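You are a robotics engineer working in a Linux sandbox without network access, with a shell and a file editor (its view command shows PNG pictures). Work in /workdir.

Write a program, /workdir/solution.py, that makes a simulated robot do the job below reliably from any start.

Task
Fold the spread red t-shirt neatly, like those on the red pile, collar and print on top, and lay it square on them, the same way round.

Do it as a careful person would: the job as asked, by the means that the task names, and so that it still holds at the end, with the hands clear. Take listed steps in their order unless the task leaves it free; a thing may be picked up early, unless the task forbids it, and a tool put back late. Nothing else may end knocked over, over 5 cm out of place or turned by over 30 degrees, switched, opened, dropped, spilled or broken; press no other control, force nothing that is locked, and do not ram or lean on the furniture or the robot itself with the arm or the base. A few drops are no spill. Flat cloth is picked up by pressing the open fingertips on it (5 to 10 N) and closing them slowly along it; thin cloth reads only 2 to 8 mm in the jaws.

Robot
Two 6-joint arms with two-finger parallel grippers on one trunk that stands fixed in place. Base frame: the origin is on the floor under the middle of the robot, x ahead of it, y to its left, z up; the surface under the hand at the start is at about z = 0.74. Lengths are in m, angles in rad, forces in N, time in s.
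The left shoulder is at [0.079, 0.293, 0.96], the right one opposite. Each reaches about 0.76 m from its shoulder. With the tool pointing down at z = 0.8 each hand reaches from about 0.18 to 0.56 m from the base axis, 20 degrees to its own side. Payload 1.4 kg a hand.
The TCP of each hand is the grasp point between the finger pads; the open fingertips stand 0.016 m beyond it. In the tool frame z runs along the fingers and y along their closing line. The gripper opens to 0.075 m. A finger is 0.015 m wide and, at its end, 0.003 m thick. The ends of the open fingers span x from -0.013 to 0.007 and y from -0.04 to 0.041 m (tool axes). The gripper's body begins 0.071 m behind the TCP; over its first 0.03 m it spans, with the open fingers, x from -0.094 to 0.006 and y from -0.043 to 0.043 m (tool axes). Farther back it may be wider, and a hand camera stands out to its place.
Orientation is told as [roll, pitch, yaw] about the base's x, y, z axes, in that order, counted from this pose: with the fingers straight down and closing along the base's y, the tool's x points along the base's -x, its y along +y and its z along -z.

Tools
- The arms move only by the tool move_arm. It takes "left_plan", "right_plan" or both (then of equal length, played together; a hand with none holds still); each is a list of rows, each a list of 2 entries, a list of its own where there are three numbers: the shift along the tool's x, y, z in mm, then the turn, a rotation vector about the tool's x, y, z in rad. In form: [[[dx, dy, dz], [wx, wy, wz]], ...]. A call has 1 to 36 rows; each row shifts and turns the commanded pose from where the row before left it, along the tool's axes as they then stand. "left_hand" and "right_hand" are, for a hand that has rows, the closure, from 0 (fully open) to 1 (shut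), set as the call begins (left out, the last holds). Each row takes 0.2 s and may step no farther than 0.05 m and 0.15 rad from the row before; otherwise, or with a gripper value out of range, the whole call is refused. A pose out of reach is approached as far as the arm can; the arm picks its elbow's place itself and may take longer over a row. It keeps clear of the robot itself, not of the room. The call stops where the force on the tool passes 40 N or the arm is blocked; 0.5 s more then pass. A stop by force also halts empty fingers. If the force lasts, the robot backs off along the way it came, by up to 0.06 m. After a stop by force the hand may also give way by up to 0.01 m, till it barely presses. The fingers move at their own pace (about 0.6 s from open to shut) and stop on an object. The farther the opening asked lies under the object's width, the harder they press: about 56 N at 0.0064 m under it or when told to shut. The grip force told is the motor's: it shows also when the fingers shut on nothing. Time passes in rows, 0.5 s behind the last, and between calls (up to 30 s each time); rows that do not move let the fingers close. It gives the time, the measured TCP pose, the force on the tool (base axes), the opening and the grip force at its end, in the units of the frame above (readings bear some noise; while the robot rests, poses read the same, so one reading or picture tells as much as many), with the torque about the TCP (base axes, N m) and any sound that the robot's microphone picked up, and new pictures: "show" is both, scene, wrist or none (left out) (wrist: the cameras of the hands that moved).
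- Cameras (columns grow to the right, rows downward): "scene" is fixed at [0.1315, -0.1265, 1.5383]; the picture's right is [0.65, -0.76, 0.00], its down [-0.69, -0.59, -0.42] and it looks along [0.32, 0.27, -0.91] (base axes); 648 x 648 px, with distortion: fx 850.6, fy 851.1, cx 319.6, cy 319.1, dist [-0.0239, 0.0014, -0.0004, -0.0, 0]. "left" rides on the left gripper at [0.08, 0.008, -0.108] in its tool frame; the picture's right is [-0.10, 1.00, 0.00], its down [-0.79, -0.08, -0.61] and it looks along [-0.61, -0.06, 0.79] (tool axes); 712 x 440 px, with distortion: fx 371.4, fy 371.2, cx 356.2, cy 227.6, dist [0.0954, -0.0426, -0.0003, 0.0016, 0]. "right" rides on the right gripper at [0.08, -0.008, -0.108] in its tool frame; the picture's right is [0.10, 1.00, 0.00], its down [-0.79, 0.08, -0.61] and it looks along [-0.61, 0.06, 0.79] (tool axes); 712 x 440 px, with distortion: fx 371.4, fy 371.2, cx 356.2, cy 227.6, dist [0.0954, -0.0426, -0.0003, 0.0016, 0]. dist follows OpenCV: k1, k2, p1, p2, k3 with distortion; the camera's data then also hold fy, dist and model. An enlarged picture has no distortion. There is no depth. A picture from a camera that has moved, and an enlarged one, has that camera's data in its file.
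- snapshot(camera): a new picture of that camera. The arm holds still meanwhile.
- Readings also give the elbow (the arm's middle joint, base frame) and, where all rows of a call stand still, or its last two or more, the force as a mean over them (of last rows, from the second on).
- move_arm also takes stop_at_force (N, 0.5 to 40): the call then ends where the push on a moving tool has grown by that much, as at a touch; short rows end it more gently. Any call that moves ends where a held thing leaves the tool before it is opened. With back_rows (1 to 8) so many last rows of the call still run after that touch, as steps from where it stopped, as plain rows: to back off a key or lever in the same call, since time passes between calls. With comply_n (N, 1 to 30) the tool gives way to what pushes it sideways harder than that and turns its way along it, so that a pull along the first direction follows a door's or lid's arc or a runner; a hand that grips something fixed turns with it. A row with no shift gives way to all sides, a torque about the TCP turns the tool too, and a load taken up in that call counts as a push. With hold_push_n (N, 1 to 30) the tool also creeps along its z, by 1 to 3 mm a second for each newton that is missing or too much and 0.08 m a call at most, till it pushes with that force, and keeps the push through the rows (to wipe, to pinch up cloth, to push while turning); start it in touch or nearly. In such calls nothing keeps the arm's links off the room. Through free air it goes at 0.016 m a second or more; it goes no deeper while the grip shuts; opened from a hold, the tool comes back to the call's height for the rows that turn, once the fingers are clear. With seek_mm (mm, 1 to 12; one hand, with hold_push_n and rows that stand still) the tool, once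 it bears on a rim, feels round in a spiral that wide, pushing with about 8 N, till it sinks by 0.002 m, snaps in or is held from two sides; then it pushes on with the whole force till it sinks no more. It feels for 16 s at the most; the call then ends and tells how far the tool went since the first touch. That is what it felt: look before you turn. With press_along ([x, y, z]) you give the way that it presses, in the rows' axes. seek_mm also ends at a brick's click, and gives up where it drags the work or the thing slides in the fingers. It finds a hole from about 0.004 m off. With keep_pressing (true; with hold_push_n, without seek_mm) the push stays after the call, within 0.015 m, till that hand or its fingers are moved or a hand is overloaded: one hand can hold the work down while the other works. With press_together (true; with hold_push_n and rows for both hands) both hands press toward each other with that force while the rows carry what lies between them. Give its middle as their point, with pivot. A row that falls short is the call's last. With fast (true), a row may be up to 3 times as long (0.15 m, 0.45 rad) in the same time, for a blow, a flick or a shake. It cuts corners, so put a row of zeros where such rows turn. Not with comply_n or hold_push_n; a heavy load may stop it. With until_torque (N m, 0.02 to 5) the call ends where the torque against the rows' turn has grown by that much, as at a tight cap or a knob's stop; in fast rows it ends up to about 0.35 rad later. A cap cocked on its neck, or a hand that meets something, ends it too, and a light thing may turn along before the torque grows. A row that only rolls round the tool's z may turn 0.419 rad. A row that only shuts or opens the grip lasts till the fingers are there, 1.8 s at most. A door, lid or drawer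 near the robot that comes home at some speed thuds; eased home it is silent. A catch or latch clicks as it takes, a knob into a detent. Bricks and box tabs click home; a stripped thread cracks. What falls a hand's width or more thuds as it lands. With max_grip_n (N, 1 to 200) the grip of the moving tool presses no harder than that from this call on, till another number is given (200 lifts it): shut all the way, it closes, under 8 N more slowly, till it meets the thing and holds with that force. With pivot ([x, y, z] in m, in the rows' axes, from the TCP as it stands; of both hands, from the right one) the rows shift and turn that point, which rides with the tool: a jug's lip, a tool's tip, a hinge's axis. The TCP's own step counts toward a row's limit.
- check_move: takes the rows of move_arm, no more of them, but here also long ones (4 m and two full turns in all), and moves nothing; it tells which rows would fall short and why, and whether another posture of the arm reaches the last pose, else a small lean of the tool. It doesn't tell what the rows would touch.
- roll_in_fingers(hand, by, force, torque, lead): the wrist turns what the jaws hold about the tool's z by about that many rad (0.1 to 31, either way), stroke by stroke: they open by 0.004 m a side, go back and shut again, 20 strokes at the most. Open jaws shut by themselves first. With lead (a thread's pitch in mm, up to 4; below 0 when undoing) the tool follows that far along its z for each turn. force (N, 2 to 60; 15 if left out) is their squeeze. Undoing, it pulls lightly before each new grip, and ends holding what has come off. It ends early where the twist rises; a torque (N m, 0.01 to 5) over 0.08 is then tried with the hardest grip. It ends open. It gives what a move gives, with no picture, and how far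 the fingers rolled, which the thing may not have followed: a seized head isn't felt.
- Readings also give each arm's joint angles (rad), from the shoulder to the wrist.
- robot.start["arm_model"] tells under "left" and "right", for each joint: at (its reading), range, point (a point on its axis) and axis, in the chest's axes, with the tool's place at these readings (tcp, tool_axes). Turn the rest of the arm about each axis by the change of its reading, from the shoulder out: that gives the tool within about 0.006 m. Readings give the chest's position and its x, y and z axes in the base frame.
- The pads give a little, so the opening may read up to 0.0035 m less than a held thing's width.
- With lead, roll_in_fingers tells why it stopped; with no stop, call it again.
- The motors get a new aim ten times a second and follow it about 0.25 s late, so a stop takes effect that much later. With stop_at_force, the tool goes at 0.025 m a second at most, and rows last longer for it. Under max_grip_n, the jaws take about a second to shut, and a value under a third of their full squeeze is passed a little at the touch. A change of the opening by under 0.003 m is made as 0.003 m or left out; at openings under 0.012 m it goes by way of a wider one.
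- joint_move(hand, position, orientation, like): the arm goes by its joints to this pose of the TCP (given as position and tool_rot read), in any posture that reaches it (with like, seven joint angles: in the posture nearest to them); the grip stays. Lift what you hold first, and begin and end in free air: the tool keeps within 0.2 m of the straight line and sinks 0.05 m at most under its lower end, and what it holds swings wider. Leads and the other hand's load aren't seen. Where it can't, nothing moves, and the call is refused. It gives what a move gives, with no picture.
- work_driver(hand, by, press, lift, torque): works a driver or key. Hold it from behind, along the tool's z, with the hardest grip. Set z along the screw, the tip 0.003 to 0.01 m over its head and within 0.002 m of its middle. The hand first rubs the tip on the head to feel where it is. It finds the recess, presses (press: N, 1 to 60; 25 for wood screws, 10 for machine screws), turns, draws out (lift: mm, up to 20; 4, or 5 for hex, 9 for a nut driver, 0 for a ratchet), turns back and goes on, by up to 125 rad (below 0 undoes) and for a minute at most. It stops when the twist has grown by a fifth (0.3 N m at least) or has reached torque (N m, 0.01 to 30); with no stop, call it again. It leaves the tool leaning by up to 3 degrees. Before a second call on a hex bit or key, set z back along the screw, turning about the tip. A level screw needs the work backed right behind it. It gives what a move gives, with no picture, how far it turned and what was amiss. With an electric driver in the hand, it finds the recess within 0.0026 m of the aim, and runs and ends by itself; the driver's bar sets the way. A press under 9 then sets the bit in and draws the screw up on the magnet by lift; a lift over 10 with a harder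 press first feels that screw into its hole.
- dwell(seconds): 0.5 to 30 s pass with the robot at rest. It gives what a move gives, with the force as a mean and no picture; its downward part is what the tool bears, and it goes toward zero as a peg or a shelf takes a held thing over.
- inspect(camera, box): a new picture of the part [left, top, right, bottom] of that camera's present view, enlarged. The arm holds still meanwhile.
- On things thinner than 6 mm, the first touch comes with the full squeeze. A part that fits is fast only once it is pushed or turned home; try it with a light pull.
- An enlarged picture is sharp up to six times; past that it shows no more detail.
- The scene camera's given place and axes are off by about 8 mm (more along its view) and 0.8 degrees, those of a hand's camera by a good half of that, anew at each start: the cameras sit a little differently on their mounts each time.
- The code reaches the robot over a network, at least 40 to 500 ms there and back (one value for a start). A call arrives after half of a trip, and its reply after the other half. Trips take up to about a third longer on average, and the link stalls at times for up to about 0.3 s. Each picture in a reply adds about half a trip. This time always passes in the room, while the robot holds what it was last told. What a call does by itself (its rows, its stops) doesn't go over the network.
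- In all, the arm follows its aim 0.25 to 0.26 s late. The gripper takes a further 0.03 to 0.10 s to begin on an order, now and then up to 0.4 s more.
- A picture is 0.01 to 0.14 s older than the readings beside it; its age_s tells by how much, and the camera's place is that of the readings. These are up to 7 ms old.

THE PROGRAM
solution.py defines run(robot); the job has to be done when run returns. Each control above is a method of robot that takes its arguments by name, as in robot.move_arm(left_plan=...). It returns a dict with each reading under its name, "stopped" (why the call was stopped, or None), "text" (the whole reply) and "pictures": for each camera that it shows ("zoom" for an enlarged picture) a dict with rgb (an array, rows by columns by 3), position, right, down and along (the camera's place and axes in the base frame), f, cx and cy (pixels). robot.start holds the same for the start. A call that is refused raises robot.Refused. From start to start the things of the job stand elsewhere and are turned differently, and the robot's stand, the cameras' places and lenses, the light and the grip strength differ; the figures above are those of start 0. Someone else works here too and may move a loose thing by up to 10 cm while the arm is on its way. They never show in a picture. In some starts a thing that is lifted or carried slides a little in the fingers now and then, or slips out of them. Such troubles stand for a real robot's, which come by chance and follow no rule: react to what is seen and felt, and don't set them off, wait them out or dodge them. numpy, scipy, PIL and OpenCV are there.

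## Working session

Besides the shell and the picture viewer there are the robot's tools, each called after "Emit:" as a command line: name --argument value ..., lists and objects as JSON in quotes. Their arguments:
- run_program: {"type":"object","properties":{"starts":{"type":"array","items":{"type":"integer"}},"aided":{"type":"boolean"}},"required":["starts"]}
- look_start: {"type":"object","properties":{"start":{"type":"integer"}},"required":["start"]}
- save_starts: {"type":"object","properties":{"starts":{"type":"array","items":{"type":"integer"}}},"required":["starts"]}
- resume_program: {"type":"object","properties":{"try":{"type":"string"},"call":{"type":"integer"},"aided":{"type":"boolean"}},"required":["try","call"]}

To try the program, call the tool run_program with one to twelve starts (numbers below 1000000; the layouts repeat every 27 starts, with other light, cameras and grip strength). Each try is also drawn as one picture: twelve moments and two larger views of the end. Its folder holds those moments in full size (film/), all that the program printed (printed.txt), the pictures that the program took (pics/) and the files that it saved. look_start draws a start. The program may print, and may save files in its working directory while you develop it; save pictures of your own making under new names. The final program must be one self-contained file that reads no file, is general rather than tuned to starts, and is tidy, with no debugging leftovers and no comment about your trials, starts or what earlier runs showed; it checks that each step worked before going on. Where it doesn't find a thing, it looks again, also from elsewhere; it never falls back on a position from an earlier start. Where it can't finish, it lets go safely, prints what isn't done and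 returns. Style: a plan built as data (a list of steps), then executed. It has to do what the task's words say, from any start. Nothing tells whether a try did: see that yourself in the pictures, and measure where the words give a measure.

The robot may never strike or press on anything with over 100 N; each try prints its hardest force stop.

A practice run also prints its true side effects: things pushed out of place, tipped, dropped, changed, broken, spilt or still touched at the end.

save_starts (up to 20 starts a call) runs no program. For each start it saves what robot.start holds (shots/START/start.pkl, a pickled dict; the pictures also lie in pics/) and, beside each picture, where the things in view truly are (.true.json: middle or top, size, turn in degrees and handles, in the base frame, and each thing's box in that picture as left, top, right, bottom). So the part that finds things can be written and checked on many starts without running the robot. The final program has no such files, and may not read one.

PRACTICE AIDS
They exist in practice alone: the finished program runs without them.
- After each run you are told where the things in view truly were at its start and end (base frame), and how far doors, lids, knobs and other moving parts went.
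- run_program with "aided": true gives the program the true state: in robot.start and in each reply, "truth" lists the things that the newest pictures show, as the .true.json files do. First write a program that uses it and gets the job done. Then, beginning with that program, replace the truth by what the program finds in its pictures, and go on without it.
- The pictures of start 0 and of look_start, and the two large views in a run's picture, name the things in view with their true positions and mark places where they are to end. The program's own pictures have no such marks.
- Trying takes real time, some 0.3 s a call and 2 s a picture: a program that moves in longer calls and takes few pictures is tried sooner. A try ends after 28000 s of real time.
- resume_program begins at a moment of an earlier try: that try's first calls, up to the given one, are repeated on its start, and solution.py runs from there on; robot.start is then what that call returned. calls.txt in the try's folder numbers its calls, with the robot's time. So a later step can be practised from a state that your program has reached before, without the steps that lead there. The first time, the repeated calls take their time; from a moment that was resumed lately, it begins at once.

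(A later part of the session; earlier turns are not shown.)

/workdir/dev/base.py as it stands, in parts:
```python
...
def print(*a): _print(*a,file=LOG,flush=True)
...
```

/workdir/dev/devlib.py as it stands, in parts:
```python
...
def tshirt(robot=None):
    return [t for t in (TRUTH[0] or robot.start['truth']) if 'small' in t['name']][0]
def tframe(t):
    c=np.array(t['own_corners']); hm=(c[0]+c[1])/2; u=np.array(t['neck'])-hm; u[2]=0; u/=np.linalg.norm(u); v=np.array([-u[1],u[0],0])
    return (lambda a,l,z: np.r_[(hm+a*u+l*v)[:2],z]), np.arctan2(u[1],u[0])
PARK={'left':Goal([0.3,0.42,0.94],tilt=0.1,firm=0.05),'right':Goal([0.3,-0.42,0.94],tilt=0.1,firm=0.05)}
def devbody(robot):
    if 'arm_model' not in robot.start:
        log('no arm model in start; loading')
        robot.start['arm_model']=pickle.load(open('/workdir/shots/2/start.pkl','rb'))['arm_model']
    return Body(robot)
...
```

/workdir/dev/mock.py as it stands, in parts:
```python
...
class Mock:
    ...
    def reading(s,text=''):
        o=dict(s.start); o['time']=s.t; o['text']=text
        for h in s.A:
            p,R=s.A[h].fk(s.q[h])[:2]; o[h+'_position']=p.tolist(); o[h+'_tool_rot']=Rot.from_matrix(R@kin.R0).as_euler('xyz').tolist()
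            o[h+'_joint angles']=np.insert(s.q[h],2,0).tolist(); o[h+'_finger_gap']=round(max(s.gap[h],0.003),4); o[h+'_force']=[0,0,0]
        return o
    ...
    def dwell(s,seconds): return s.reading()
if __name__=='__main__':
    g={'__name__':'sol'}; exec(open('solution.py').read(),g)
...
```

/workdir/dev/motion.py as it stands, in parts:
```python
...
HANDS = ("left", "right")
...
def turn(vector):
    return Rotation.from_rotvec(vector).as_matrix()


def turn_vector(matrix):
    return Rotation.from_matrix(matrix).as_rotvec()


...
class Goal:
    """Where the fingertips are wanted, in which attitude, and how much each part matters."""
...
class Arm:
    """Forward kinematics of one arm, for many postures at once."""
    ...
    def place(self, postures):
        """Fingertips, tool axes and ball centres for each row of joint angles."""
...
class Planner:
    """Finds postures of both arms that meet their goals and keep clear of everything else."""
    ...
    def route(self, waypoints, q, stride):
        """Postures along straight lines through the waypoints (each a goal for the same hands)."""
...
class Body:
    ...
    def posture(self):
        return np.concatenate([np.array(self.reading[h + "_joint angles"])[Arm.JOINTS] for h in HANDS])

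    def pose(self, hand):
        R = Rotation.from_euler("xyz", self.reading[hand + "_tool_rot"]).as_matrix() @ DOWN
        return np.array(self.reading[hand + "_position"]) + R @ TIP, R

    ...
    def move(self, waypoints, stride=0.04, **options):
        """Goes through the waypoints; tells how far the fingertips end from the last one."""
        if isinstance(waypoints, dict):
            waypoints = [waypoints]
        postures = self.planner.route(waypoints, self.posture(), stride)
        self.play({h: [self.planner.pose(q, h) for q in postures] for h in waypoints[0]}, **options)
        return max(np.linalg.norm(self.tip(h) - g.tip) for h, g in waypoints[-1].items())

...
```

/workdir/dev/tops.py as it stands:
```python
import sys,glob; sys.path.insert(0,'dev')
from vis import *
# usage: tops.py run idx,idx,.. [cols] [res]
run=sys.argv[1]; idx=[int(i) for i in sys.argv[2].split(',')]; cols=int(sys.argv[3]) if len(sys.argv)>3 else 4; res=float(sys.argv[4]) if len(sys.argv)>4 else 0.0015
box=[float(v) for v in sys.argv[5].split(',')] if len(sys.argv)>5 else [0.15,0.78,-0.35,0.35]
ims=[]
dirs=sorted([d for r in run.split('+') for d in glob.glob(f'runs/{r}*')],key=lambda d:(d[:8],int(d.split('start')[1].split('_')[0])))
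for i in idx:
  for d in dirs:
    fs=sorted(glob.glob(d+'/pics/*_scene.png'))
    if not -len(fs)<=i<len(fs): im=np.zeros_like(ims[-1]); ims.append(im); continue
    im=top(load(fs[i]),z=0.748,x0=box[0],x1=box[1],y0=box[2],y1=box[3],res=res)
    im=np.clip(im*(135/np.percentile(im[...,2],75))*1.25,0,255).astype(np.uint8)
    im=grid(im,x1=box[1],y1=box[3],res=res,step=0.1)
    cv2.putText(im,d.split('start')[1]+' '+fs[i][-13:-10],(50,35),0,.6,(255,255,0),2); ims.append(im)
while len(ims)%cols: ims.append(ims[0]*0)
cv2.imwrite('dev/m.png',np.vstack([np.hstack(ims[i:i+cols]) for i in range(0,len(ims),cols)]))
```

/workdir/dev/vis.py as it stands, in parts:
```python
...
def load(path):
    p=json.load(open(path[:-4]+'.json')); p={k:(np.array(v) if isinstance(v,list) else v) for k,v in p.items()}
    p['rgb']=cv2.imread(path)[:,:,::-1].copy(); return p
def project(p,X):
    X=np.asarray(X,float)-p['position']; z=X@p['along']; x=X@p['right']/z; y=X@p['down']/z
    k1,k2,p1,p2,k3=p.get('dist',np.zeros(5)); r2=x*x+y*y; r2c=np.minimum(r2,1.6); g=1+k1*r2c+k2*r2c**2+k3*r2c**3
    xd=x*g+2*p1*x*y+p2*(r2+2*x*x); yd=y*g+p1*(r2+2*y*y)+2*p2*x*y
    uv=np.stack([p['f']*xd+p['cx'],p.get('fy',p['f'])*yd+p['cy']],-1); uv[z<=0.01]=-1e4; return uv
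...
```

```bash
cd /workdir; python3 dev/tops.py 013 -1 5 0.002 0.1,0.85,-0.35,0.45; for s in 2 56 137 218; do grep -A1 "hold_push" runs/013_start$s/log.txt | cut -c1-250; done
```

```text
#2 [5.4] n=7 {'hold_push_n': 2} l [0.4314 0.0365 0.744 ] a[-1.4   0.    0.04] F[0.8, 0.4, 2.0] gap 0.0749 gf 0.3
#3 [9.1] n=15 {'hold_push_n': 2} l [0.4331 0.0557 0.7432] a[ 0.09 -0.01 -0.05] F[5.1, -3.4, 5.0] gap 0.0749 gf 0.0
   wanted [array([0.4416, 0.0624, 0.744 ])]
#2 [4.8] n=7 {'hold_push_n': 2} l [0.5946 0.1246 0.7508] a[-0.9   0.01  0.32] F[-7.8, 2.9, 2.4] gap 0.075 gf 0.0 | r [ 0.3841 -0.1028  0.7472] a[-0.7   0.01 -0.02] F[-0.4, 0.0, 0.7] gap 0.075 gf 0.1
#3 [9.1] n=17 {'hold_push_n': 2} l [0.3756 0.1938 0.7412] a[ 0.61 -0.05 -0.01] F[4.0, 1.0, 10.7] gap 0.075 gf 0.0 | r [ 0.5735 -0.0366  0.7438] a[ 0.8  -0.01  0.38] F[-4.0, -2.3, 3.1] gap 0.075 gf 0.0
   wanted [array([0.3503, 0.1991, 0.7508]), array([ 0.571 , -0.0314,  0.7472])]
#2 [5.2] n=7 {'hold_push_n': 1} l [0.3739 0.1137 0.7566] a[ 0.7  -0.01 -0.03] F[-0.4, 1.0, 1.8] gap 0.0749 gf 0.1 | r [ 0.6068 -0.0885  0.7528] a[ 0.9  -0.    0.42] F[-0.6, -0.5, 0.5] gap 0.0749 gf 0.0
#3 [10.3] n=20 {'hold_push_n': 1} l [0.5672 0.1907 0.7449] a[-0.92 -0.01  0.16] F[-11.6, 2.1, 4.2] gap 0.0749 gf 0.1 | r [ 0.3596 -0.0357  0.7434] a[-0.73  0.01 -0.03] F[4.6, 1.3, 4.7] gap 0.0749 gf 0.0
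   wanted [array([0.5722, 0.1885, 0.7566]), array([ 0.3499, -0.0385,  0.7528])]
#2 [5.1] n=7 {'hold_push_n': 2} l [0.4755 0.1402 0.7476] a[-0.    0.    0.02] F[0.3, -0.7, 0.4] gap 0.075 gf 0.1 | r [ 0.4928 -0.116   0.746 ] a[-0.    0.    0.04] F[-0.5, -0.2, 1.9] gap 0.075 gf 0.1
#3 [8.1] n=9 {'hold_push_n': 2} l [0.4867 0.2578 0.7418] a[ 0.3  -0.07 -0.04] F[2.4, -5.5, 3.3] gap 0.0748 gf 0.2 | r [0.5837 0.037  0.7468] a[0.29 0.01 0.56] F[6.6, 2.8, 1.9] gap 0.075 gf 0.0
   wanted [array([0.4868, 0.2839, 0.7476]), array([0.581 , 0.0394, 0.746 ])]
```

View /workdir/dev/m.png

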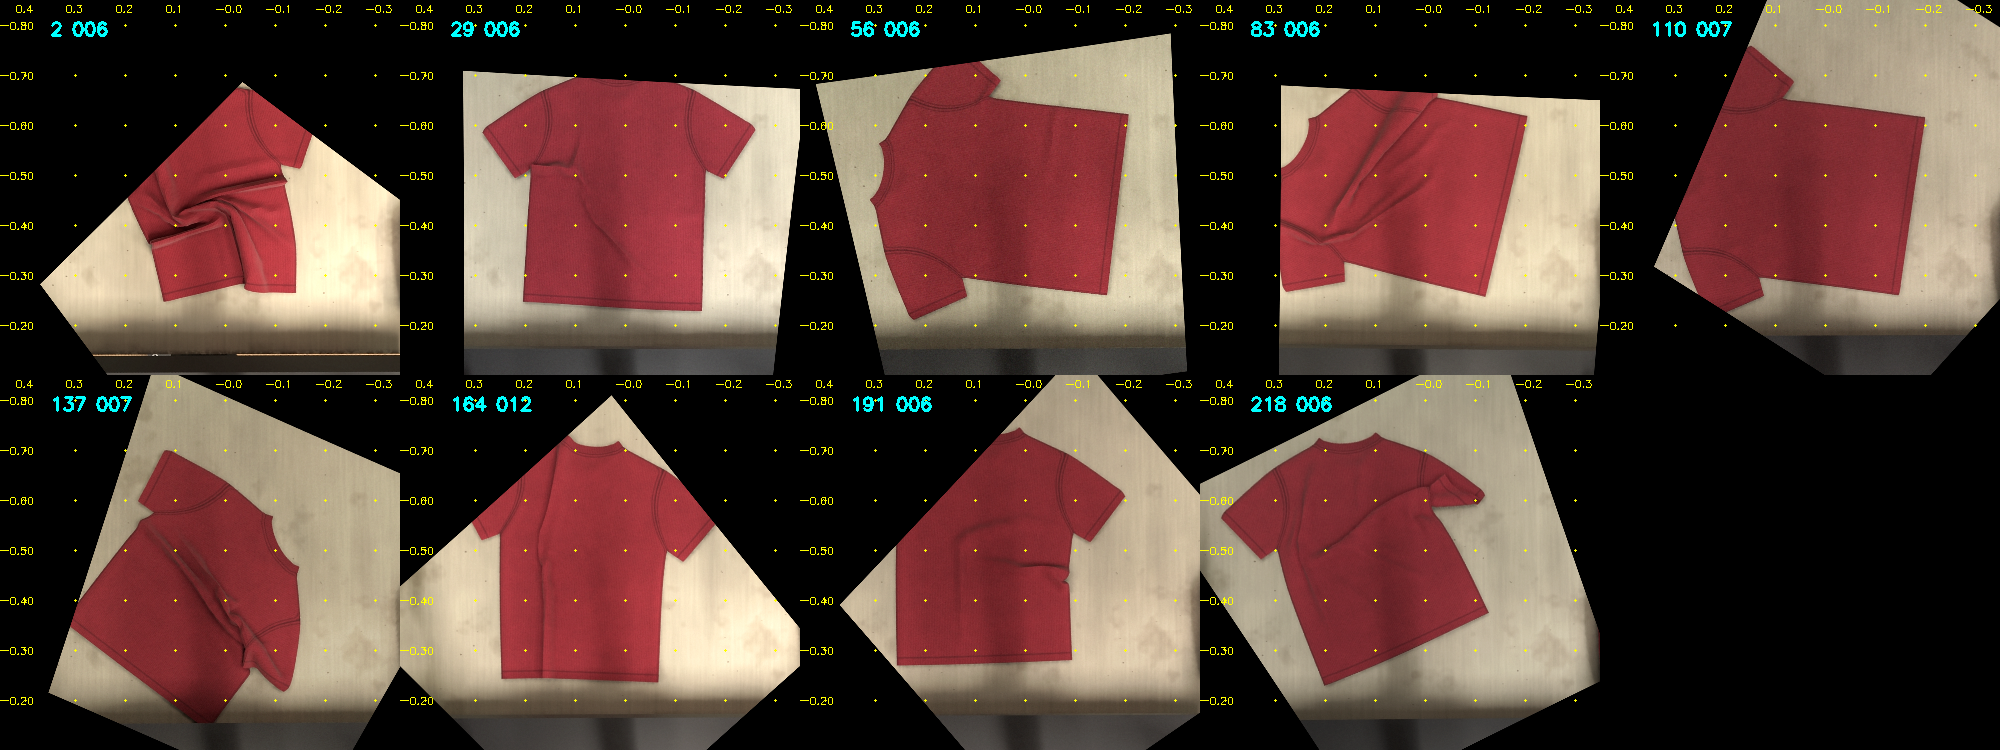

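```bash
cd /workdir && cat > dev/e10.py <<'EOF'
def run(robot):
    b=devbody(robot); P,ang=tframe(tshirt(robot)); out=[]
    def shot(goals):
        b.move(goals,show='wrist'); out.append({k:v for k,v in b.reading.items()})
    for x,y,z,yaw,tilt in [(0.3,0.15,0.95,0,0),(0.3,0.15,0.93,0,-0.4),(0.3,0.15,0.93,-0.8,0),(0.4,0.2,0.93,-1.57,0),(0.4,0.22,0.93,-1.57,0.5),(0.45,0.15,0.93,0.8,0),(0.45,0.12,0.93,1.57,0),(0.35,0.15,0.85,0,0.4),(0.3,0.15,0.85,0,0),(0.3,0.15,0.95,0,0)]:
        shot({'left':Goal([x,y,z],yaw,0,tilt),'right':Goal([x,-y,z],-yaw,0,tilt)})
    b.move(PARK,show='scene'); out.append(dict(b.reading))
    pickle.dump(out,open('shots.pkl','wb'))
EOF
cat dev/motion.py dev/devlib.py dev/acts.py dev/e10.py > solution.py; python3 - <<'EOF'
import json,numpy as np
for s in range(27):
    T=json.load(open(f'shots/{s}/pics/000_right.true.json'))['things']+json.load(open(f'shots/{s}/pics/000_scene.true.json'))['things']
    t=[t for t in T if 'small' in t['name']][0]; c=np.array(t['own_corners']); hm=(c[0]+c[1])/2; u=np.array(t['neck'])-hm
    p=[t['centre'][:2] for t in T if 'folded' in t['name']]
    print(s,hm[:2].round(3),round(np.degrees(np.arctan2(u[1],u[0]))),p[:1],set(t['name'] for t in T)-{'small red t-shirt','folded red t-shirt'})
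EOF
```

```text
0 [0.233 0.088] -7 [[0.333, -0.411]] set()
1 [0.212 0.009] 11 [[0.332, -0.411]] set()
2 [ 0.231 -0.004] 3 [[0.332, -0.461]] set()
3 [0.208 0.084] 3 [[0.382, -0.411]] set()
4 [0.243 0.178] -21 [[0.332, -0.411]] set()
5 [ 0.2  -0.05] 9 [[0.332, -0.511]] set()
6 [ 0.223 -0.026] 6 [[0.332, -0.461]] set()
7 [ 0.196 -0.038] 8 [[0.332, -0.461]] set()
8 [0.253 0.186] -8 [[0.382, -0.361]] set()
9 [0.256 0.03 ] -1 [[0.382, -0.411]] set()
10 [0.219 0.009] 6 [[0.332, -0.461]] set()
11 [0.194 0.103] -8 [[0.332, -0.411]] set()
12 [ 0.236 -0.088] 12 [[0.332, -0.511]] set()
13 [0.172 0.042] 0 [[0.332, -0.461]] set()
14 [0.21  0.027] -4 [[0.332, -0.461]] set()
15 [0.233 0.044] -1 [[0.332, -0.461]] set()
16 [0.19  0.021] 3 [[0.332, -0.461]] set()
17 [0.232 0.124] 3 [[0.332, -0.361]] set()
18 [ 0.24  -0.011] 9 [[0.332, -0.461]] set()
19 [0.206 0.053] -9 [[0.332, -0.461]] set()
20 [0.232 0.064] 5 [[0.382, -0.411]] set()
21 [ 0.205 -0.021] 2 [[0.332, -0.461]] set()
22 [ 0.207 -0.019] -13 [[0.332, -0.561]] set()
23 [0.226 0.048] -3 [[0.332, -0.461]] set()
24 [ 0.27  -0.141] 5 [[0.382, -0.561]] set()
25 [ 0.228 -0.083] 2 [] set()
26 [0.204 0.101] -2 [[0.332, -0.411]] set()
```

Emit:
run_program --starts '[2,29,56]' --aided true

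```text
start 2: the program ran to its end; ended at 24 s after 11 calls; force stops 0; side effects: none; picture: runs/014_start2/film.png
truly, at the start (base frame, m): small red t-shirt middle [0.49, 0.011, 0.742], its own corners (two of the hem, then the upper outer ends) [[0.242, -0.186, 0.742], [0.22, 0.178, 0.743], [0.6, 0.293, 0.743], [0.633, -0.255, 0.743]], the middle of its top edge [0.714, 0.025, 0.742], 100% lying open; folded red t-shirt middle [0.332, -0.461, 0.771], turned -89.0 degrees; folded red t-shirt middle [0.329, -0.458, 0.75], turned -91.0 degrees
truly, at the end (base frame, m): small red t-shirt middle [0.49, 0.011, 0.742], its own corners (two of the hem, then the upper outer ends) [[0.242, -0.186, 0.742], [0.22, 0.178, 0.743], [0.6, 0.293, 0.743], [0.633, -0.255, 0.743]], the middle of its top edge [0.714, 0.025, 0.742], 100% lying open; folded red t-shirt middle [0.332, -0.461, 0.771], turned -89.0 degrees; folded red t-shirt middle [0.329, -0.458, 0.75], turned -91.0 degrees

start 29: the program ran to its end; ended at 24 s after 11 calls; force stops 0; side effects: none; picture: runs/014_start29/film.png
truly, at the start (base frame, m): small red t-shirt middle [0.49, 0.011, 0.742], its own corners (two of the hem, then the upper outer ends) [[0.242, -0.186, 0.742], [0.22, 0.178, 0.743], [0.6, 0.293, 0.743], [0.633, -0.255, 0.743]], the middle of its top edge [0.714, 0.025, 0.742], 100% lying open; folded red t-shirt middle [0.332, -0.461, 0.771], turned -89.0 degrees; folded red t-shirt middle [0.329, -0.458, 0.75], turned -91.0 degrees
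truly, at the end (base frame, m): small red t-shirt middle [0.49, 0.011, 0.742], its own corners (two of the hem, then the upper outer ends) [[0.242, -0.186, 0.742], [0.22, 0.178, 0.743], [0.6, 0.293, 0.743], [0.633, -0.255, 0.743]], the middle of its top edge [0.714, 0.025, 0.742], 100% lying open; folded red t-shirt middle [0.332, -0.461, 0.771], turned -89.0 degrees; folded red t-shirt middle [0.329, -0.458, 0.75], turned -91.0 degrees

start 56: the program ran to its end; ended at 24 s after 11 calls; force stops 0; side effects: none; picture: runs/014_start56/film.png
truly, at the start (base frame, m): small red t-shirt middle [0.49, 0.011, 0.742], its own corners (two of the hem, then the upper outer ends) [[0.242, -0.186, 0.742], [0.22, 0.178, 0.743], [0.6, 0.293, 0.743], [0.633, -0.255, 0.743]], the middle of its top edge [0.714, 0.025, 0.742], 100% lying open; folded red t-shirt middle [0.332, -0.461, 0.771], turned -89.0 degrees; folded red t-shirt middle [0.329, -0.458, 0.75], turned -91.0 degrees
truly, at the end (base frame, m): small red t-shirt middle [0.49, 0.011, 0.742], its own corners (two of the hem, then the upper outer ends) [[0.242, -0.186, 0.742], [0.22, 0.178, 0.743], [0.6, 0.293, 0.743], [0.633, -0.255, 0.743]], the middle of its top edge [0.714, 0.025, 0.742], 100% lying open; folded red t-shirt middle [0.332, -0.461, 0.771], turned -89.0 degrees; folded red t-shirt middle [0.329, -0.458, 0.75], turned -91.0 degrees
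```

```bash
cd /workdir && cat > dev/cal.py <<'EOF'
import sys,pickle,json,glob; sys.path.insert(0,'dev')
import numpy as np, cv2
from scipy.optimize import least_squares
from scipy.spatial.transform import Rotation
from vis import *
np.set_printoptions(precision=4,suppress=True,linewidth=200)
HALF=np.array([(0,0.182),(0.29,0.182),(0.275,0.219),(0.375,0.278),(0.452,0.148),(0.485,0.066),(0.498,0.057),(0.487,0.03),(0.484,0)])
POLY=np.vstack([HALF,HALF[-2::-1]*[1,-1]])
def red(rgb):
    f=cv2.GaussianBlur(rgb.astype(np.float32),(0,0),1.0)
    return ((f[...,0]-f[...,1])/(f[...,0]+8)>0.36), f
def edgepts(p,step=3):
    m,f=red(p['rgb']); m=cv2.morphologyEx(m.astype(np.uint8),cv2.MORPH_OPEN,np.ones((3,3),np.uint8))
    g=f[...,1]; lev=np.percentile(g[m==0],75)
    table=(m==0)&(g>0.5*lev)
    near=cv2.dilate(cv2.erode(table.astype(np.uint8),np.ones((3,3),np.uint8)),np.ones((9,9),np.uint8))
    cs,_=cv2.findContours(m,cv2.RETR_EXTERNAL,cv2.CHAIN_APPROX_NONE)
    c=np.vstack([c[:,0] for c in cs if len(c)>60]); h,w=m.shape
    c=c[(c[:,0]>1)&(c[:,1]>1)&(c[:,0]<w-2)&(c[:,1]<h-2)]; c=c[near[c[:,1],c[:,0]]>0]
    return c[::step].astype(float)
def rays(p,uv):
    K=np.array([[p['f'],0,p['cx']],[0,p.get('fy',p['f']),p['cy']],[0,0,1]])
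    n=cv2.undistortPoints(uv.reshape(-1,1,2),K,np.array(p['dist'],float))[:,0]
    return n[:,:1]*np.array(p['right'])+n[:,1:]*np.array(p['down'])+np.array(p['along'])
def sdist(P,poly):
    A=poly; B=np.roll(poly,-1,0); E=B-A; d=P[:,None]-A; t=np.clip((d*E).sum(-1)/(E*E).sum(-1),0,1)
    return np.linalg.norm(d-t[...,None]*E,axis=-1).min(1)
def truepoly(t):
    c=np.array(t['own_corners'])[:,:2]; hm=(c[0]+c[1])/2; u=np.array(t['neck'][:2])-hm; u/=np.linalg.norm(u); v=np.array([-u[1],u[0]])
    return hm+POLY[:,:1]*u+POLY[:,1:]*v,hm,u,v
def fitcam(p,poly,centre,sr=0.1,st=0.008):
    D=rays(p,edgepts(p)); o=np.array(p['position'])
    def pts(x):
        R=Rotation.from_rotvec(x[:3]).as_matrix(); O=centre+R@(o-centre)+x[3:]; d=D@R.T
        return (O+d*((0.742-O[2])/np.minimum(d[:,2],-0.05))[:,None])[:,:2]
    keep=sdist(pts(np.zeros(6)),poly)<0.08; D=D[keep]
    x=np.zeros(6)
    for s in (0.02,0.005,0.002):
        f=lambda x:np.r_[np.sqrt(np.log1p((sdist(pts(x),poly)/s)**2))*0.5,x[:3]/sr,x[3:]/st]
        x=least_squares(f,x+1e-4,x_scale=0.01).x
    e=sdist(pts(x),poly); return x,np.median(e),len(e),pts(x)
if __name__=='__main__':
  for s in (2,29,56):
    S=pickle.load(open(f'runs/014_start{s}/shots.pkl','rb'))
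    t=[t for t in S[-1]['truth'] if 'small' in t['name']][0]; poly=truepoly(t)[0]
    p=S[-1]['pictures']['scene']; x,e,n,_=fitcam(p,poly,np.array(p['position']),0.02,0.012); print(s,'scene',np.degrees(x[:3]).round(2),x[3:],round(e,4),n)
    for h in('left','right'):
        for o in S[:-1]:
            R=Rotation.from_euler('xyz',o[h+'_tool_rot']).as_matrix()
            try: x,e,n,_=fitcam(o['pictures'][h],poly,np.array(o[h+'_position']))
            except Exception as ex: print(ex); continue
            print(h[0],o[h+'_position'],np.round(o[h+'_tool_rot'],1),'base',np.degrees(x[:3]).round(1),'tool',np.degrees(R.T@x[:3]).round(1),(x[3:]*1000).round(0),round(e*1000,1),n)
EOF
python3 dev/cal.py
```

```text
2 scene [ 0.01 -0.05 -0.36] [ 0.001   0.0018 -0.0039] 0.0002 248
l [0.2982, 0.1504, 0.9629] [ 0.  0. -0.] base [ 1.6  1.  -6. ] tool [ 1.6  1.  -6. ] [ 1. 13. -5.] 0.3 273
l [0.3009, 0.1507, 0.9464] [-0.   0.3  0. ] base [-0.2  1.2 -6.3] tool [ 1.6  1.5 -6.1] [ 4. 11. -2.] 0.2 302
l [0.2983, 0.1505, 0.9441] [-0.   0.  -0.8] base [ 1.2  1.3 -6.2] tool [ 0.   1.9 -6.2] [ 8. 10. -4.] 0.4 333
l [0.3986, 0.2026, 0.9473] [ 0.   0.  -1.6] base [ 0.4  2.2 -6.2] tool [-2.2  0.4 -6.2] [ 6.  1. -7.] 0.5 263
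l [0.4004, 0.2312, 0.9402] [-0.  -0.5 -1.6] base [ 0.9  1.3 -6.3] tool [-4.1  0.9 -4.9] [17. -1. -2.] 0.7 241
l [0.4473, 0.1478, 0.9486] [-0.  -0.   0.8] base [-0.3  2.7 -6.8] tool [ 1.7  2.2 -6.9] [-4. 15.  1.] 0.6 196
l [0.4498, 0.1192, 0.9408] [ 0.  -0.   1.6] base [ 0.3  2.8 -6.3] tool [ 2.8 -0.4 -6.3] [-5. 14. -8.] 0.4 235
l [0.3421, 0.1509, 0.8616] [ 0.  -0.4  0. ] base [ 3.1  2.3 -5. ] tool [ 1.   2.2 -5.8] [-3. 13.  2.] 0.4 149
l [0.2947, 0.1515, 0.8668] [ 0. -0.  0.] base [ 2.2  2.8 -6.3] tool [ 2.2  2.8 -6.3] [6. 9. 3.] 0.2 194
l [0.2965, 0.1506, 0.9641] [0. 0. 0.] base [ 1.5  0.9 -6.1] tool [ 1.5  0.9 -6.1] [ 1. 12. -5.] 0.4 275
r [0.2992, -0.1469, 0.9634] [-0. -0.  0.] base [ 1.5 -1.4 -2.1] tool [ 1.5 -1.4 -2.1] [-2.  3.  5.] 0.9 273
r [0.3008, -0.1509, 0.9466] [ 0.   0.3 -0. ] base [ 1.3 -1.3 -2.1] tool [ 1.8 -1.4 -1.6] [ 6.  1. -0.] 0.3 367
r [0.2989, -0.1513, 0.945] [0.  0.  0.8] base [ 1.8 -0.8 -2. ] tool [ 0.7 -1.8 -2. ] [3. 4. 2.] 0.4 291
r [0.3986, -0.2028, 0.948] [-0.   0.   1.6] base [ 2.3 -2.  -2. ] tool [-1.9 -2.3 -2. ] [-4.  4. -2.] 0.4 370
r [0.3999, -0.2301, 0.9408] [ 0.  -0.5  1.6] base [ 0.3 -0.9 -1.3] tool [-1.4 -0.3 -0.7] [3. 8. 7.] 0.7 223
r [0.4461, -0.1484, 0.9487] [ 0.  -0.  -0.8] base [ 3.6 -1.9 -1.5] tool [ 3.9  1.2 -1.6] [ -2. -10.   3.] 0.4 188
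r [0.4501, -0.1193, 0.9422] [-0.  -0.  -1.6] base [ 2.9 -2.  -2.2] tool [ 2.   2.9 -2.2] [ -1. -12.  -0.] 0.4 259
r [0.3417, -0.1508, 0.8621] [-0.  -0.4 -0. ] base [ 2.7 -3.5 -1.2] tool [ 2.1 -3.5 -2.1] [  6.  -2. -10.] 0.6 198
r [0.2949, -0.151, 0.8665] [ 0. -0.  0.] base [ 1.1 -2.4 -1.7] tool [ 1.1 -2.4 -1.7] [-10.   3.   4.] 0.4 173
r [0.2943, -0.1519, 0.9621] [-0.  0.  0.] base [ 1.5 -1.3 -2. ] tool [ 1.5 -1.3 -2. ] [-1.  3.  5.] 0.8 272
29 scene [ 0.39  1.64 -0.02] [0.0244 0.005  0.0018] 0.0007 461
l [0.2992, 0.1499, 0.9656] [ 0.  0. -0.] base [ 1.3  1.4 -6.1] tool [ 1.3  1.3 -6.1] [ 4. 14. -2.] 0.3 238
l [0.3011, 0.1501, 0.9469] [-0.   0.3  0. ] base [-0.4  1.5 -6.2] tool [ 1.4  1.8 -6. ] [ 9. 11.  2.] 0.2 308
l [0.2978, 0.1517, 0.9446] [-0.   0.  -0.8] base [ 1.4  1.5 -6.3] tool [ 0.   2.1 -6.3] [10.  9. -1.] 0.5 307
l [0.3989, 0.2027, 0.9475] [ 0.  -0.  -1.6] base [ 1.2  2.6 -6.1] tool [-2.6  1.1 -6.1] [ 8. -1. -3.] 0.5 221
l [0.4002, 0.2315, 0.94] [-0.  -0.5 -1.6] base [ 1.5  1.5 -6.4] tool [-4.3  1.6 -4.9] [18. -1.  2.] 0.7 231
l [0.4468, 0.1481, 0.9484] [-0.  -0.   0.8] base [-0.4  2.5 -6.9] tool [ 1.5  2.1 -6.9] [-3. 16.  2.] 0.6 192
l [0.451, 0.1184, 0.9413] [ 0.  -0.   1.6] base [-0.1  2.6 -6.2] tool [ 2.6 -0.  -6.2] [-4. 17. -3.] 0.3 231
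l [0.3419, 0.1508, 0.8625] [ 0.  -0.4  0. ] base [ 4.4  0.3 -5.2] tool [ 2.1  0.2 -6.5] [-11.  11.  -5.] 0.4 154
l [0.2956, 0.1511, 0.8674] [ 0. -0.  0.] base [ 1.8  3.7 -6.5] tool [ 1.8  3.7 -6.6] [11. 10.  7.] 0.4 193
l [0.2947, 0.1512, 0.962] [0. 0. 0.] base [ 1.3  1.2 -6.2] tool [ 1.3  1.1 -6.2] [ 4. 13. -2.] 0.3 240
r [0.3008, -0.1472, 0.9679] [0. 0. 0.] base [ 1.2 -1.4 -2.9] tool [ 1.2 -1.4 -2.8] [-1.  2.  1.] 0.7 265
r [0.3008, -0.1497, 0.9488] [ 0.   0.3 -0. ] base [ 0.9 -1.3 -2.4] tool [ 1.6 -1.4 -2. ] [ 4.  0. -4.] 0.3 345
r [0.2996, -0.1514, 0.9442] [0.  0.  0.8] base [ 1.8 -1.4 -2.6] tool [ 0.3 -2.3 -2.6] [ 2.  2. -4.] 0.5 308
r [0.3992, -0.2022, 0.9472] [-0.   0.   1.6] base [ 2.7 -2.4 -2.6] tool [-2.3 -2.6 -2.6] [-1.  2. -7.] 0.5 396
r [0.4011, -0.2292, 0.9403] [ 0.  -0.5  1.6] base [ 0.7 -1.1 -1.9] tool [-1.9 -0.7 -1.2] [5. 9. 2.] 0.7 231
r [0.4464, -0.1466, 0.948] [ 0.  -0.  -0.8] base [ 3.2 -1.4 -2.1] tool [ 3.3  1.3 -2.1] [-3. -8.  1.] 0.5 190
r [0.4502, -0.1174, 0.9427] [-0.  -0.  -1.6] base [ 2.7 -1.5 -2.5] tool [ 1.5  2.7 -2.5] [-1. -9. -6.] 0.5 262
r [0.342, -0.152, 0.8632] [-0.  -0.4 -0. ] base [ 2.6 -3.9 -1.9] tool [ 1.6 -3.9 -2.8] [  5.  -2. -14.] 0.6 211
r [0.2961, -0.1495, 0.8675] [-0. -0.  0.] base [ 1.5 -3.9 -2.1] tool [ 1.4 -3.9 -2.1] [ -1.  -1. -15.] 0.4 197
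r [0.2977, -0.1494, 0.9645] [-0.  0.  0.] base [ 1.2 -1.5 -2.6] tool [ 1.2 -1.4 -2.6] [0. 3. 0.] 0.6 263
56 scene [ 0.48  0.88 -0.43] [ 0.0187  0.0069 -0.0039] 0.0008 548
l [0.2986, 0.1486, 0.965] [ 0. -0.  0.] base [ 1.8  1.  -6. ] tool [ 1.8  1.  -6. ] [ 3.  8. -9.] 0.4 275
l [0.3007, 0.1513, 0.9479] [-0.   0.3  0. ] base [ 0.1  1.3 -6.3] tool [ 1.9  1.6 -5.9] [ 5.  6. -5.] 0.2 309
l [0.2981, 0.1519, 0.9454] [-0.   0.  -0.8] base [ 1.8  1.9 -6. ] tool [-0.   2.6 -6. ] [ 8.  6. -6.] 0.4 333
l [0.4, 0.2018, 0.9481] [ 0.   0.  -1.6] base [ 0.9  2.5 -6.1] tool [-2.5  0.9 -6.1] [  3.   1. -11.] 0.4 260
l [0.4, 0.231, 0.9405] [-0.  -0.5 -1.6] base [ 1.3  1.2 -6.5] tool [-4.1  1.3 -5.2] [13. -6. -5.] 0.8 231
l [0.4473, 0.1478, 0.9484] [-0.  -0.   0.8] base [-0.3  3.  -6.6] tool [ 1.9  2.4 -6.6] [ 2. 14. -2.] 0.5 201
l [0.4502, 0.1185, 0.9416] [ 0.  -0.   1.6] base [ 0.5  2.8 -6.3] tool [ 2.7 -0.5 -6.3] [ -1.  17. -12.] 0.3 237
l [0.3419, 0.1502, 0.8629] [ 0.  -0.4  0. ] base [ 3.   3.  -4.8] tool [ 0.9  2.9 -5.6] [-3. 10.  4.] 0.4 148
l [0.2959, 0.1504, 0.8674] [ 0. -0.  0.] base [ 3.7  2.6 -6.3] tool [ 3.6  2.6 -6.3] [7. 2. 5.] 0.3 196
l [0.2962, 0.1505, 0.9625] [0. 0. 0.] base [ 1.8  1.1 -6. ] tool [ 1.9  1.1 -6. ] [ 3.  8. -9.] 0.4 283
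r [0.2976, -0.1479, 0.9649] [-0.  0.  0.] base [ 1.5 -0.9 -2.7] tool [ 1.5 -0.8 -2.7] [-1.  8. -4.] 0.8 270
r [0.3002, -0.1513, 0.9471] [ 0.   0.3 -0. ] base [ 1.1 -0.9 -2.6] tool [ 1.8 -1.  -2.1] [ 2.  6. -8.] 0.4 360
r [0.2989, -0.1514, 0.9449] [0.  0.  0.8] base [ 1.8 -1.  -2.7] tool [ 0.6 -2.1 -2.7] [-2.  5. -8.] 0.6 336
r [0.3982, -0.2023, 0.9475] [-0.   0.   1.6] base [ 2.2 -2.1 -2.7] tool [-2.1 -2.2 -2.7] [ -6.   2. -11.] 0.5 406
r [0.4021, -0.23, 0.9416] [ 0.  -0.5  1.6] base [ 0.2 -0.9 -1.9] tool [-1.7 -0.2 -1.3] [ 1. 10. -1.] 0.9 231
r [0.4461, -0.1468, 0.948] [ 0.  -0.  -0.8] base [ 3.9 -1.2 -2.2] tool [ 3.6  1.9 -2.2] [ 0. -3. -2.] 0.4 195
r [0.4503, -0.1185, 0.9419] [-0.  -0.  -1.6] base [ 3.6 -2.  -2.5] tool [ 2.   3.6 -2.5] [  2.  -9. -10.] 0.5 274
r [0.3434, -0.1503, 0.8628] [-0.  -0.4 -0. ] base [ 2.9 -3.4 -1.9] tool [ 1.9 -3.3 -2.9] [  6.   2. -18.] 0.6 224
r [0.2964, -0.1498, 0.8665] [-0. -0.  0.] base [ 1.9 -3.3 -2.2] tool [ 1.9 -3.3 -2.2] [  2.   5. -21.] 0.4 234
r [0.2963, -0.1499, 0.9627] [-0.  0.  0.] base [ 1.5 -1.1 -2.7] tool [ 1.5 -1.1 -2.7] [-2.  8. -4.] 0.8 269
```

```bash
cd /workdir && cat > dev/cal2.py <<'EOF'
from cal import *
exec(open('dev/motion.py').read())
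def armtorque(arm,q):
    # gravity moment about each joint for point masses at elbow, wrist, hand (per unit)
    def com(qq):
        tip,R,B=arm.place(qq); return 1.0*B[:,1,2]+0.8*B[:,5,2]+0.7*B[:,10,2]+0.3*B[:,11,2]
    Q=np.vstack([q,q+1e-4*np.eye(6)]); z=com(Q); return -(z[1:]-z[0])/1e-4*9.81
for s in (2,29,56):
    S=pickle.load(open(f'runs/014_start{s}/shots.pkl','rb')); st=pickle.load(open('shots/2/start.pkl','rb'))
    t=[t for t in S[-1]['truth'] if 'small' in t['name']][0]; poly=truepoly(t)[0]
    PL=Planner(st)
    for h in HANDS:
      arm=PL.arms[h]; V=[]
      for o in S[:-1]:
        p=o['pictures'][h]; q=np.array(o[h+'_joint angles'])[Arm.JOINTS]; tip,R,_=arm.place(q[None])
        D=rays(p,edgepts(p,6)); x,e,n,P=fitcam(p,poly,np.array(o[h+'_position']))
        V.append(dict(q=q,D=D,o=np.array(p['position']),tip=tip[0],R=R[0],tau=armtorque(arm,q)))
      def cam(v,x):
        tip,R,_=arm.place((v['q']+x[:6]+x[12:18]*v['tau'])[None]); Q=R[0]@v['R'].T
        return tip[0]+Q@(v['o']-v['tip'])+R[0]@x[9:12], R[0]@turn(x[6:9])@v['R'].T, tip[0]-v['tip'],turn_vector(Q)
      def err(v,x):
        O,Q,_,_=cam(v,x); d=v['D']@Q.T; return sdist((O+d*((0.742-O[2])/np.minimum(d[:,2],-0.05))[:,None])[:,:2],poly)
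      for v in V: v['D']=v['D'][err(v,np.zeros(18))<0.08]
      for sag in (1e-6,0.01):
        x=np.zeros(18)+1e-7; sig=np.r_[[0.03]*3,[0.08]*3,[0.008]*3,[0.004]*3,[sag]*6]
        for sc in (0.02,0.005,0.002):
            x=least_squares(lambda x:np.concatenate([np.sqrt(np.log1p((err(v,x)/sc)**2))*0.3 for v in V]+[x/sig]),x,x_scale=sig,max_nfev=25).x
        print(s,h,'dq',np.degrees(x[:6]).round(1),'mount',np.degrees(x[6:9]).round(1),(x[9:12]*1e3).round(1),'sag',x[12:].round(4),'\n     res',np.array([np.median(err(v,x))*1e3 for v in V]).round(1))
      print('     tip err',np.array([cam(v,x)[2]*1e3 for v in V]).round(0).tolist())
EOF
time python3 dev/cal2.py
```

```text
2 left dq [-0.1  2.1 -1.3  1.9  0.8 -6.1] mount [-0.  -0.5 -0. ] [-2.3  2.8 -0.3] sag [ 0. -0.  0.  0. -0.  0.] 
     res [1.6 1.3 1.6 0.9 1.  2.6 1.5 1.5 0.9 0.8]
2 left dq [ 0.1  1.9 -2.2  2.   0.9 -5.9] mount [-0.  -0.6 -0. ] [-1.6  3.3  1.5] sag [-0.     -0.0001  0.003   0.0109  0.0013  0.001 ] 
     res [1.3 0.9 1.8 0.8 0.6 2.4 2.3 0.7 0.7 0.6]
     tip err [[-1.0, 8.0, -2.0], [-1.0, 7.0, -2.0], [2.0, 7.0, -2.0], [2.0, 3.0, -4.0], [1.0, 2.0, -5.0], [-7.0, 6.0, -7.0], [-7.0, 3.0, -7.0], [-3.0, 9.0, -5.0], [-2.0, 8.0, -2.0], [-1.0, 8.0, -2.0]]
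2 right dq [-0.2 -1.4  1.8 -2.3 -0.8  1.5] mount [-0.2 -0.1  0.1] [-3.  -1.8 -1.9] sag [-0.  0.  0. -0.  0. -0.] 
     res [1.1 0.7 1.1 0.7 1.6 2.4 1.5 1.5 0.7 1.3]
2 right dq [-0.3 -2.3  0.6 -2.8 -0.8  1.5] mount [-0.2 -0.2  0.1] [-3.3 -1.1 -2.7] sag [0.     0.0016 0.0074 0.0004 0.0062 0.0002] 
     res [1.  0.4 0.9 0.9 1.1 1.3 1.6 1.2 0.5 1.1]
     tip err [[0.0, 3.0, -3.0], [1.0, 3.0, -3.0], [-1.0, 2.0, -3.0], [-0.0, 1.0, -2.0], [0.0, 1.0, -0.0], [3.0, 2.0, -1.0], [3.0, 2.0, 0.0], [-1.0, 2.0, -0.0], [0.0, 3.0, -1.0], [0.0, 3.0, -3.0]]
29 left dq [-0.1  2.2 -1.4  1.9  1.1 -6.2] mount [ 0.3 -0.2 -0. ] [-4.9  3.3 -3.9] sag [ 0. -0.  0.  0.  0.  0.] 
     res [1.2 1.8 1.4 0.6 1.3 3.  1.7 1.4 1.1 0.8]
29 left dq [ 0.1  1.5 -2.6  1.9  1.1 -6. ] mount [ 0.3 -0.3 -0.1] [-4.3  4.1 -1.7] sag [0.     0.0007 0.0048 0.0142 0.0037 0.001 ] 
     res [1.5 0.9 1.5 0.5 0.6 2.6 2.5 1.2 0.8 0.5]
     tip err [[-1.0, 8.0, -2.0], [-0.0, 7.0, -2.0], [2.0, 7.0, -2.0], [2.0, 4.0, -4.0], [1.0, 3.0, -5.0], [-6.0, 7.0, -7.0], [-7.0, 4.0, -8.0], [-3.0, 9.0, -4.0], [-1.0, 8.0, -2.0], [-1.0, 8.0, -2.0]]
29 right dq [-0.3 -1.4  2.  -2.7 -0.8  2. ] mount [ 0.2 -0.4  0.1] [-0.3 -2.3  2.5] sag [-0.  0.  0. -0.  0. -0.] 
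     res [1.8 0.6 1.4 0.7 1.1 2.4 1.4 1.8 0.7 1.3]
29 right dq [-0.3 -2.8  0.3 -3.6 -0.9  2. ] mount [ 0.2 -0.5  0.1] [-0.3 -2.   0.8] sag [-0.      0.0025  0.0115 -0.0024  0.0027 -0.0006] 
     res [1.6 0.4 0.9 0.9 1.1 0.7 1.5 1.1 0.6 0.9]
     tip err [[0.0, 3.0, -5.0], [1.0, 3.0, -6.0], [-1.0, 2.0, -6.0], [-0.0, 1.0, -4.0], [-0.0, 1.0, -2.0], [4.0, 2.0, -4.0], [4.0, 1.0, -2.0], [-1.0, 2.0, -2.0], [-0.0, 3.0, -3.0], [0.0, 3.0, -6.0]]
56 left dq [-0.2  2.5 -1.4  1.7  1.  -6.1] mount [ 0.1 -0.4  0.1] [-4.  -0.8  1.3] sag [ 0. -0.  0.  0.  0.  0.] 
     res [0.7 1.1 2.2 0.5 2.1 1.8 1.9 0.7 1.5 0.8]
56 left dq [ 0.   2.4 -2.5  1.9  1.1 -5.9] mount [ 0.1 -0.6  0.1] [-3.1 -0.1  3.5] sag [-0.     -0.0005  0.004   0.0072  0.0041  0.0013] 
     res [0.6 1.  2.1 0.7 1.8 1.6 2.7 0.5 1.1 0.6]
     tip err [[-0.0, 8.0, -4.0], [-0.0, 8.0, -4.0], [3.0, 7.0, -3.0], [3.0, 4.0, -6.0], [2.0, 4.0, -8.0], [-5.0, 7.0, -9.0], [-6.0, 4.0, -9.0], [-2.0, 9.0, -6.0], [-1.0, 9.0, -4.0], [-0.0, 8.0, -4.0]]
56 right dq [-0.2 -1.3  2.2 -2.9 -0.9  2.3] mount [ 0.1  0.  -0. ] [0.3 2.1 4.2] sag [-0.  0.  0. -0.  0. -0.] 
     res [1.7 0.5 1.4 0.6 1.3 2.  1.8 1.8 0.9 0.9]
56 right dq [-0.3 -2.5  0.9 -3.7 -1.   2.3] mount [ 0.1  0.1 -0. ] [-0.5  2.4  2.4] sag [-0.      0.0024  0.0089 -0.004   0.0015 -0.0005] 
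     res [1.3 0.4 1.1 0.6 1.1 0.9 1.7 1.4 1.  0.9]
     tip err [[1.0, 4.0, -6.0], [1.0, 4.0, -7.0], [-1.0, 3.0, -7.0], [-0.0, 2.0, -6.0], [-0.0, 2.0, -3.0], [5.0, 3.0, -5.0], [4.0, 2.0, -4.0], [-1.0, 3.0, -3.0], [-0.0, 4.0, -4.0], [1.0, 4.0, -6.0]]
real	0m43.397s
user	1m19.430s
sys	0m0.240s
```

```bash
cd /workdir && cat > dev/fr.py <<'EOF'
import pickle,numpy as np
np.set_printoptions(precision=1,suppress=True,linewidth=200)
exec(open('dev/motion.py').read())
st=pickle.load(open('shots/2/start.pkl','rb')); PL=Planner(st)
for s in (2,56):
    S=pickle.load(open(f'runs/014_start{s}/shots.pkl','rb'))
    Q=lambda o:np.concatenate([np.array(o[h+'_joint angles'])[Arm.JOINTS] for h in HANDS])
    q=Q(pickle.load(open('shots/2/start.pkl','rb')))
    for o,(x,y,z,yaw,tilt) in zip(S,[(0.3,0.15,0.95,0,0),(0.3,0.15,0.93,0,-0.4),(0.3,0.15,0.93,-0.8,0),(0.4,0.2,0.93,-1.57,0),(0.4,0.22,0.93,-1.57,0.5),(0.45,0.15,0.93,0.8,0),(0.45,0.12,0.93,1.57,0),(0.35,0.15,0.85,0,0.4),(0.3,0.15,0.85,0,0),(0.3,0.15,0.95,0,0)]):
        r=PL.route([{'left':Goal([x,y,z],yaw,0,tilt),'right':Goal([x,-y,z],-yaw,0,tilt)}],q,0.04)
        d=r[-1]-([q]+r)[-2]; e=r[-1]-Q(o)
        print(' '.join(f'{1e3*a:4.0f}/{1e3*b:<4.0f}' for a,b in zip(d,e)))
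        q=Q(o)
    print()
EOF
python3 dev/fr.py
```

```text
  62/-2   -105/-10   104/0      -7/3      -2/-8     67/2     -38/-7    -67/-11    56/4       6/9      -5/-2    -36/-3  
 -34/-6     29/13      3/-10     0/10    -62/-9    -32/-7    -36/-6     29/6       6/-3      1/-0    -60/-8    -34/-2  
  13/-1    -46/-17    49/12    -47/-7     -0/4     -95/-9     13/4     -47/-12    50/10    -48/-6     -1/7     -95/-2  
 -32/-3     26/7     -37/-6     15/2      -8/-2   -153/-7    -31/-4     26/7     -37/-3     14/-4     -7/-4   -152/-6  
 -72/-1     -5/-8     25/1      -4/-0   -117/-7    -78/-4    -72/-4     -5/-6     26/0      -6/-0   -118/-7    -78/-2  
  -7/-4     30/8     -45/-3     42/-1    -17/-8    119/0      -7/-3     30/16    -45/-16    42/9     -17/-4    119/11  
  14/5     -21/-14    35/1     -19/-4      3/-1    135/3      14/5     -20/-10    32/1     -16/-2      3/-1    137/8   
   3/-0    -65/-13   113/9    -117/-6    -28/-7   -122/-3      3/2     -65/-8    113/5    -118/-4    -27/-3   -121/-5  
 -11/0      56/12    -60/-13   104/2     -54/-3    -11/-3    -11/-2     57/14    -61/-15   105/5     -53/-3    -11/1   
   1/-2      5/-7   -137/-1    148/-2      0/-3     -1/-4      0/0       6/0    -138/-19   150/7       0/-3      0/1   

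  62/-4   -105/-2    104/0      -7/7      -2/-6     67/-7    -38/-7    -67/-13    56/9       6/-5     -5/-5    -36/-5  
 -35/-3     36/13     -0/-7      5/3     -61/-8    -35/-5    -36/-4     31/6       3/-3      0/-2    -61/-6    -35/-0  
  13/3     -46/-8     49/6     -48/-6     -1/4     -95/-2     13/4     -47/-9     50/6     -49/-0     -1/5     -95/-2  
 -31/-5     27/7     -38/-1     15/3      -8/-2   -151/-4    -31/-6     27/11    -38/-10    15/4      -7/-6   -151/-11 
 -72/-1     -5/-10    27/5      -4/-3   -117/-5    -78/-8    -73/-6     -4/-10    24/10     -3/-0   -118/-11   -79/-8  
  -7/-3     30/3     -45/4      42/-6    -17/-6    118/9      -7/-8     28/13    -42/-11    40/5     -17/-10   119/2   
  14/3     -21/-15    34/5     -18/-5      3/-3    137/6      13/3     -20/-13    33/7     -17/-5      2/-3    135/8   
   3/-2    -65/-8    113/9    -117/-8    -28/-10  -122/-8      3/4     -65/-17   113/17   -118/-11   -27/-5   -121/-5  
 -12/-2     57/12    -60/-10   104/4     -55/-5    -12/-6    -10/-7     55/-0    -58/1     103/-5    -54/-9    -11/-3  
  -0/-0      5/-5   -135/-8    149/3      -1/-3     -2/-7     -2/-4      1/-7   -131/-7    146/5      -2/-3     -1/-2  
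```

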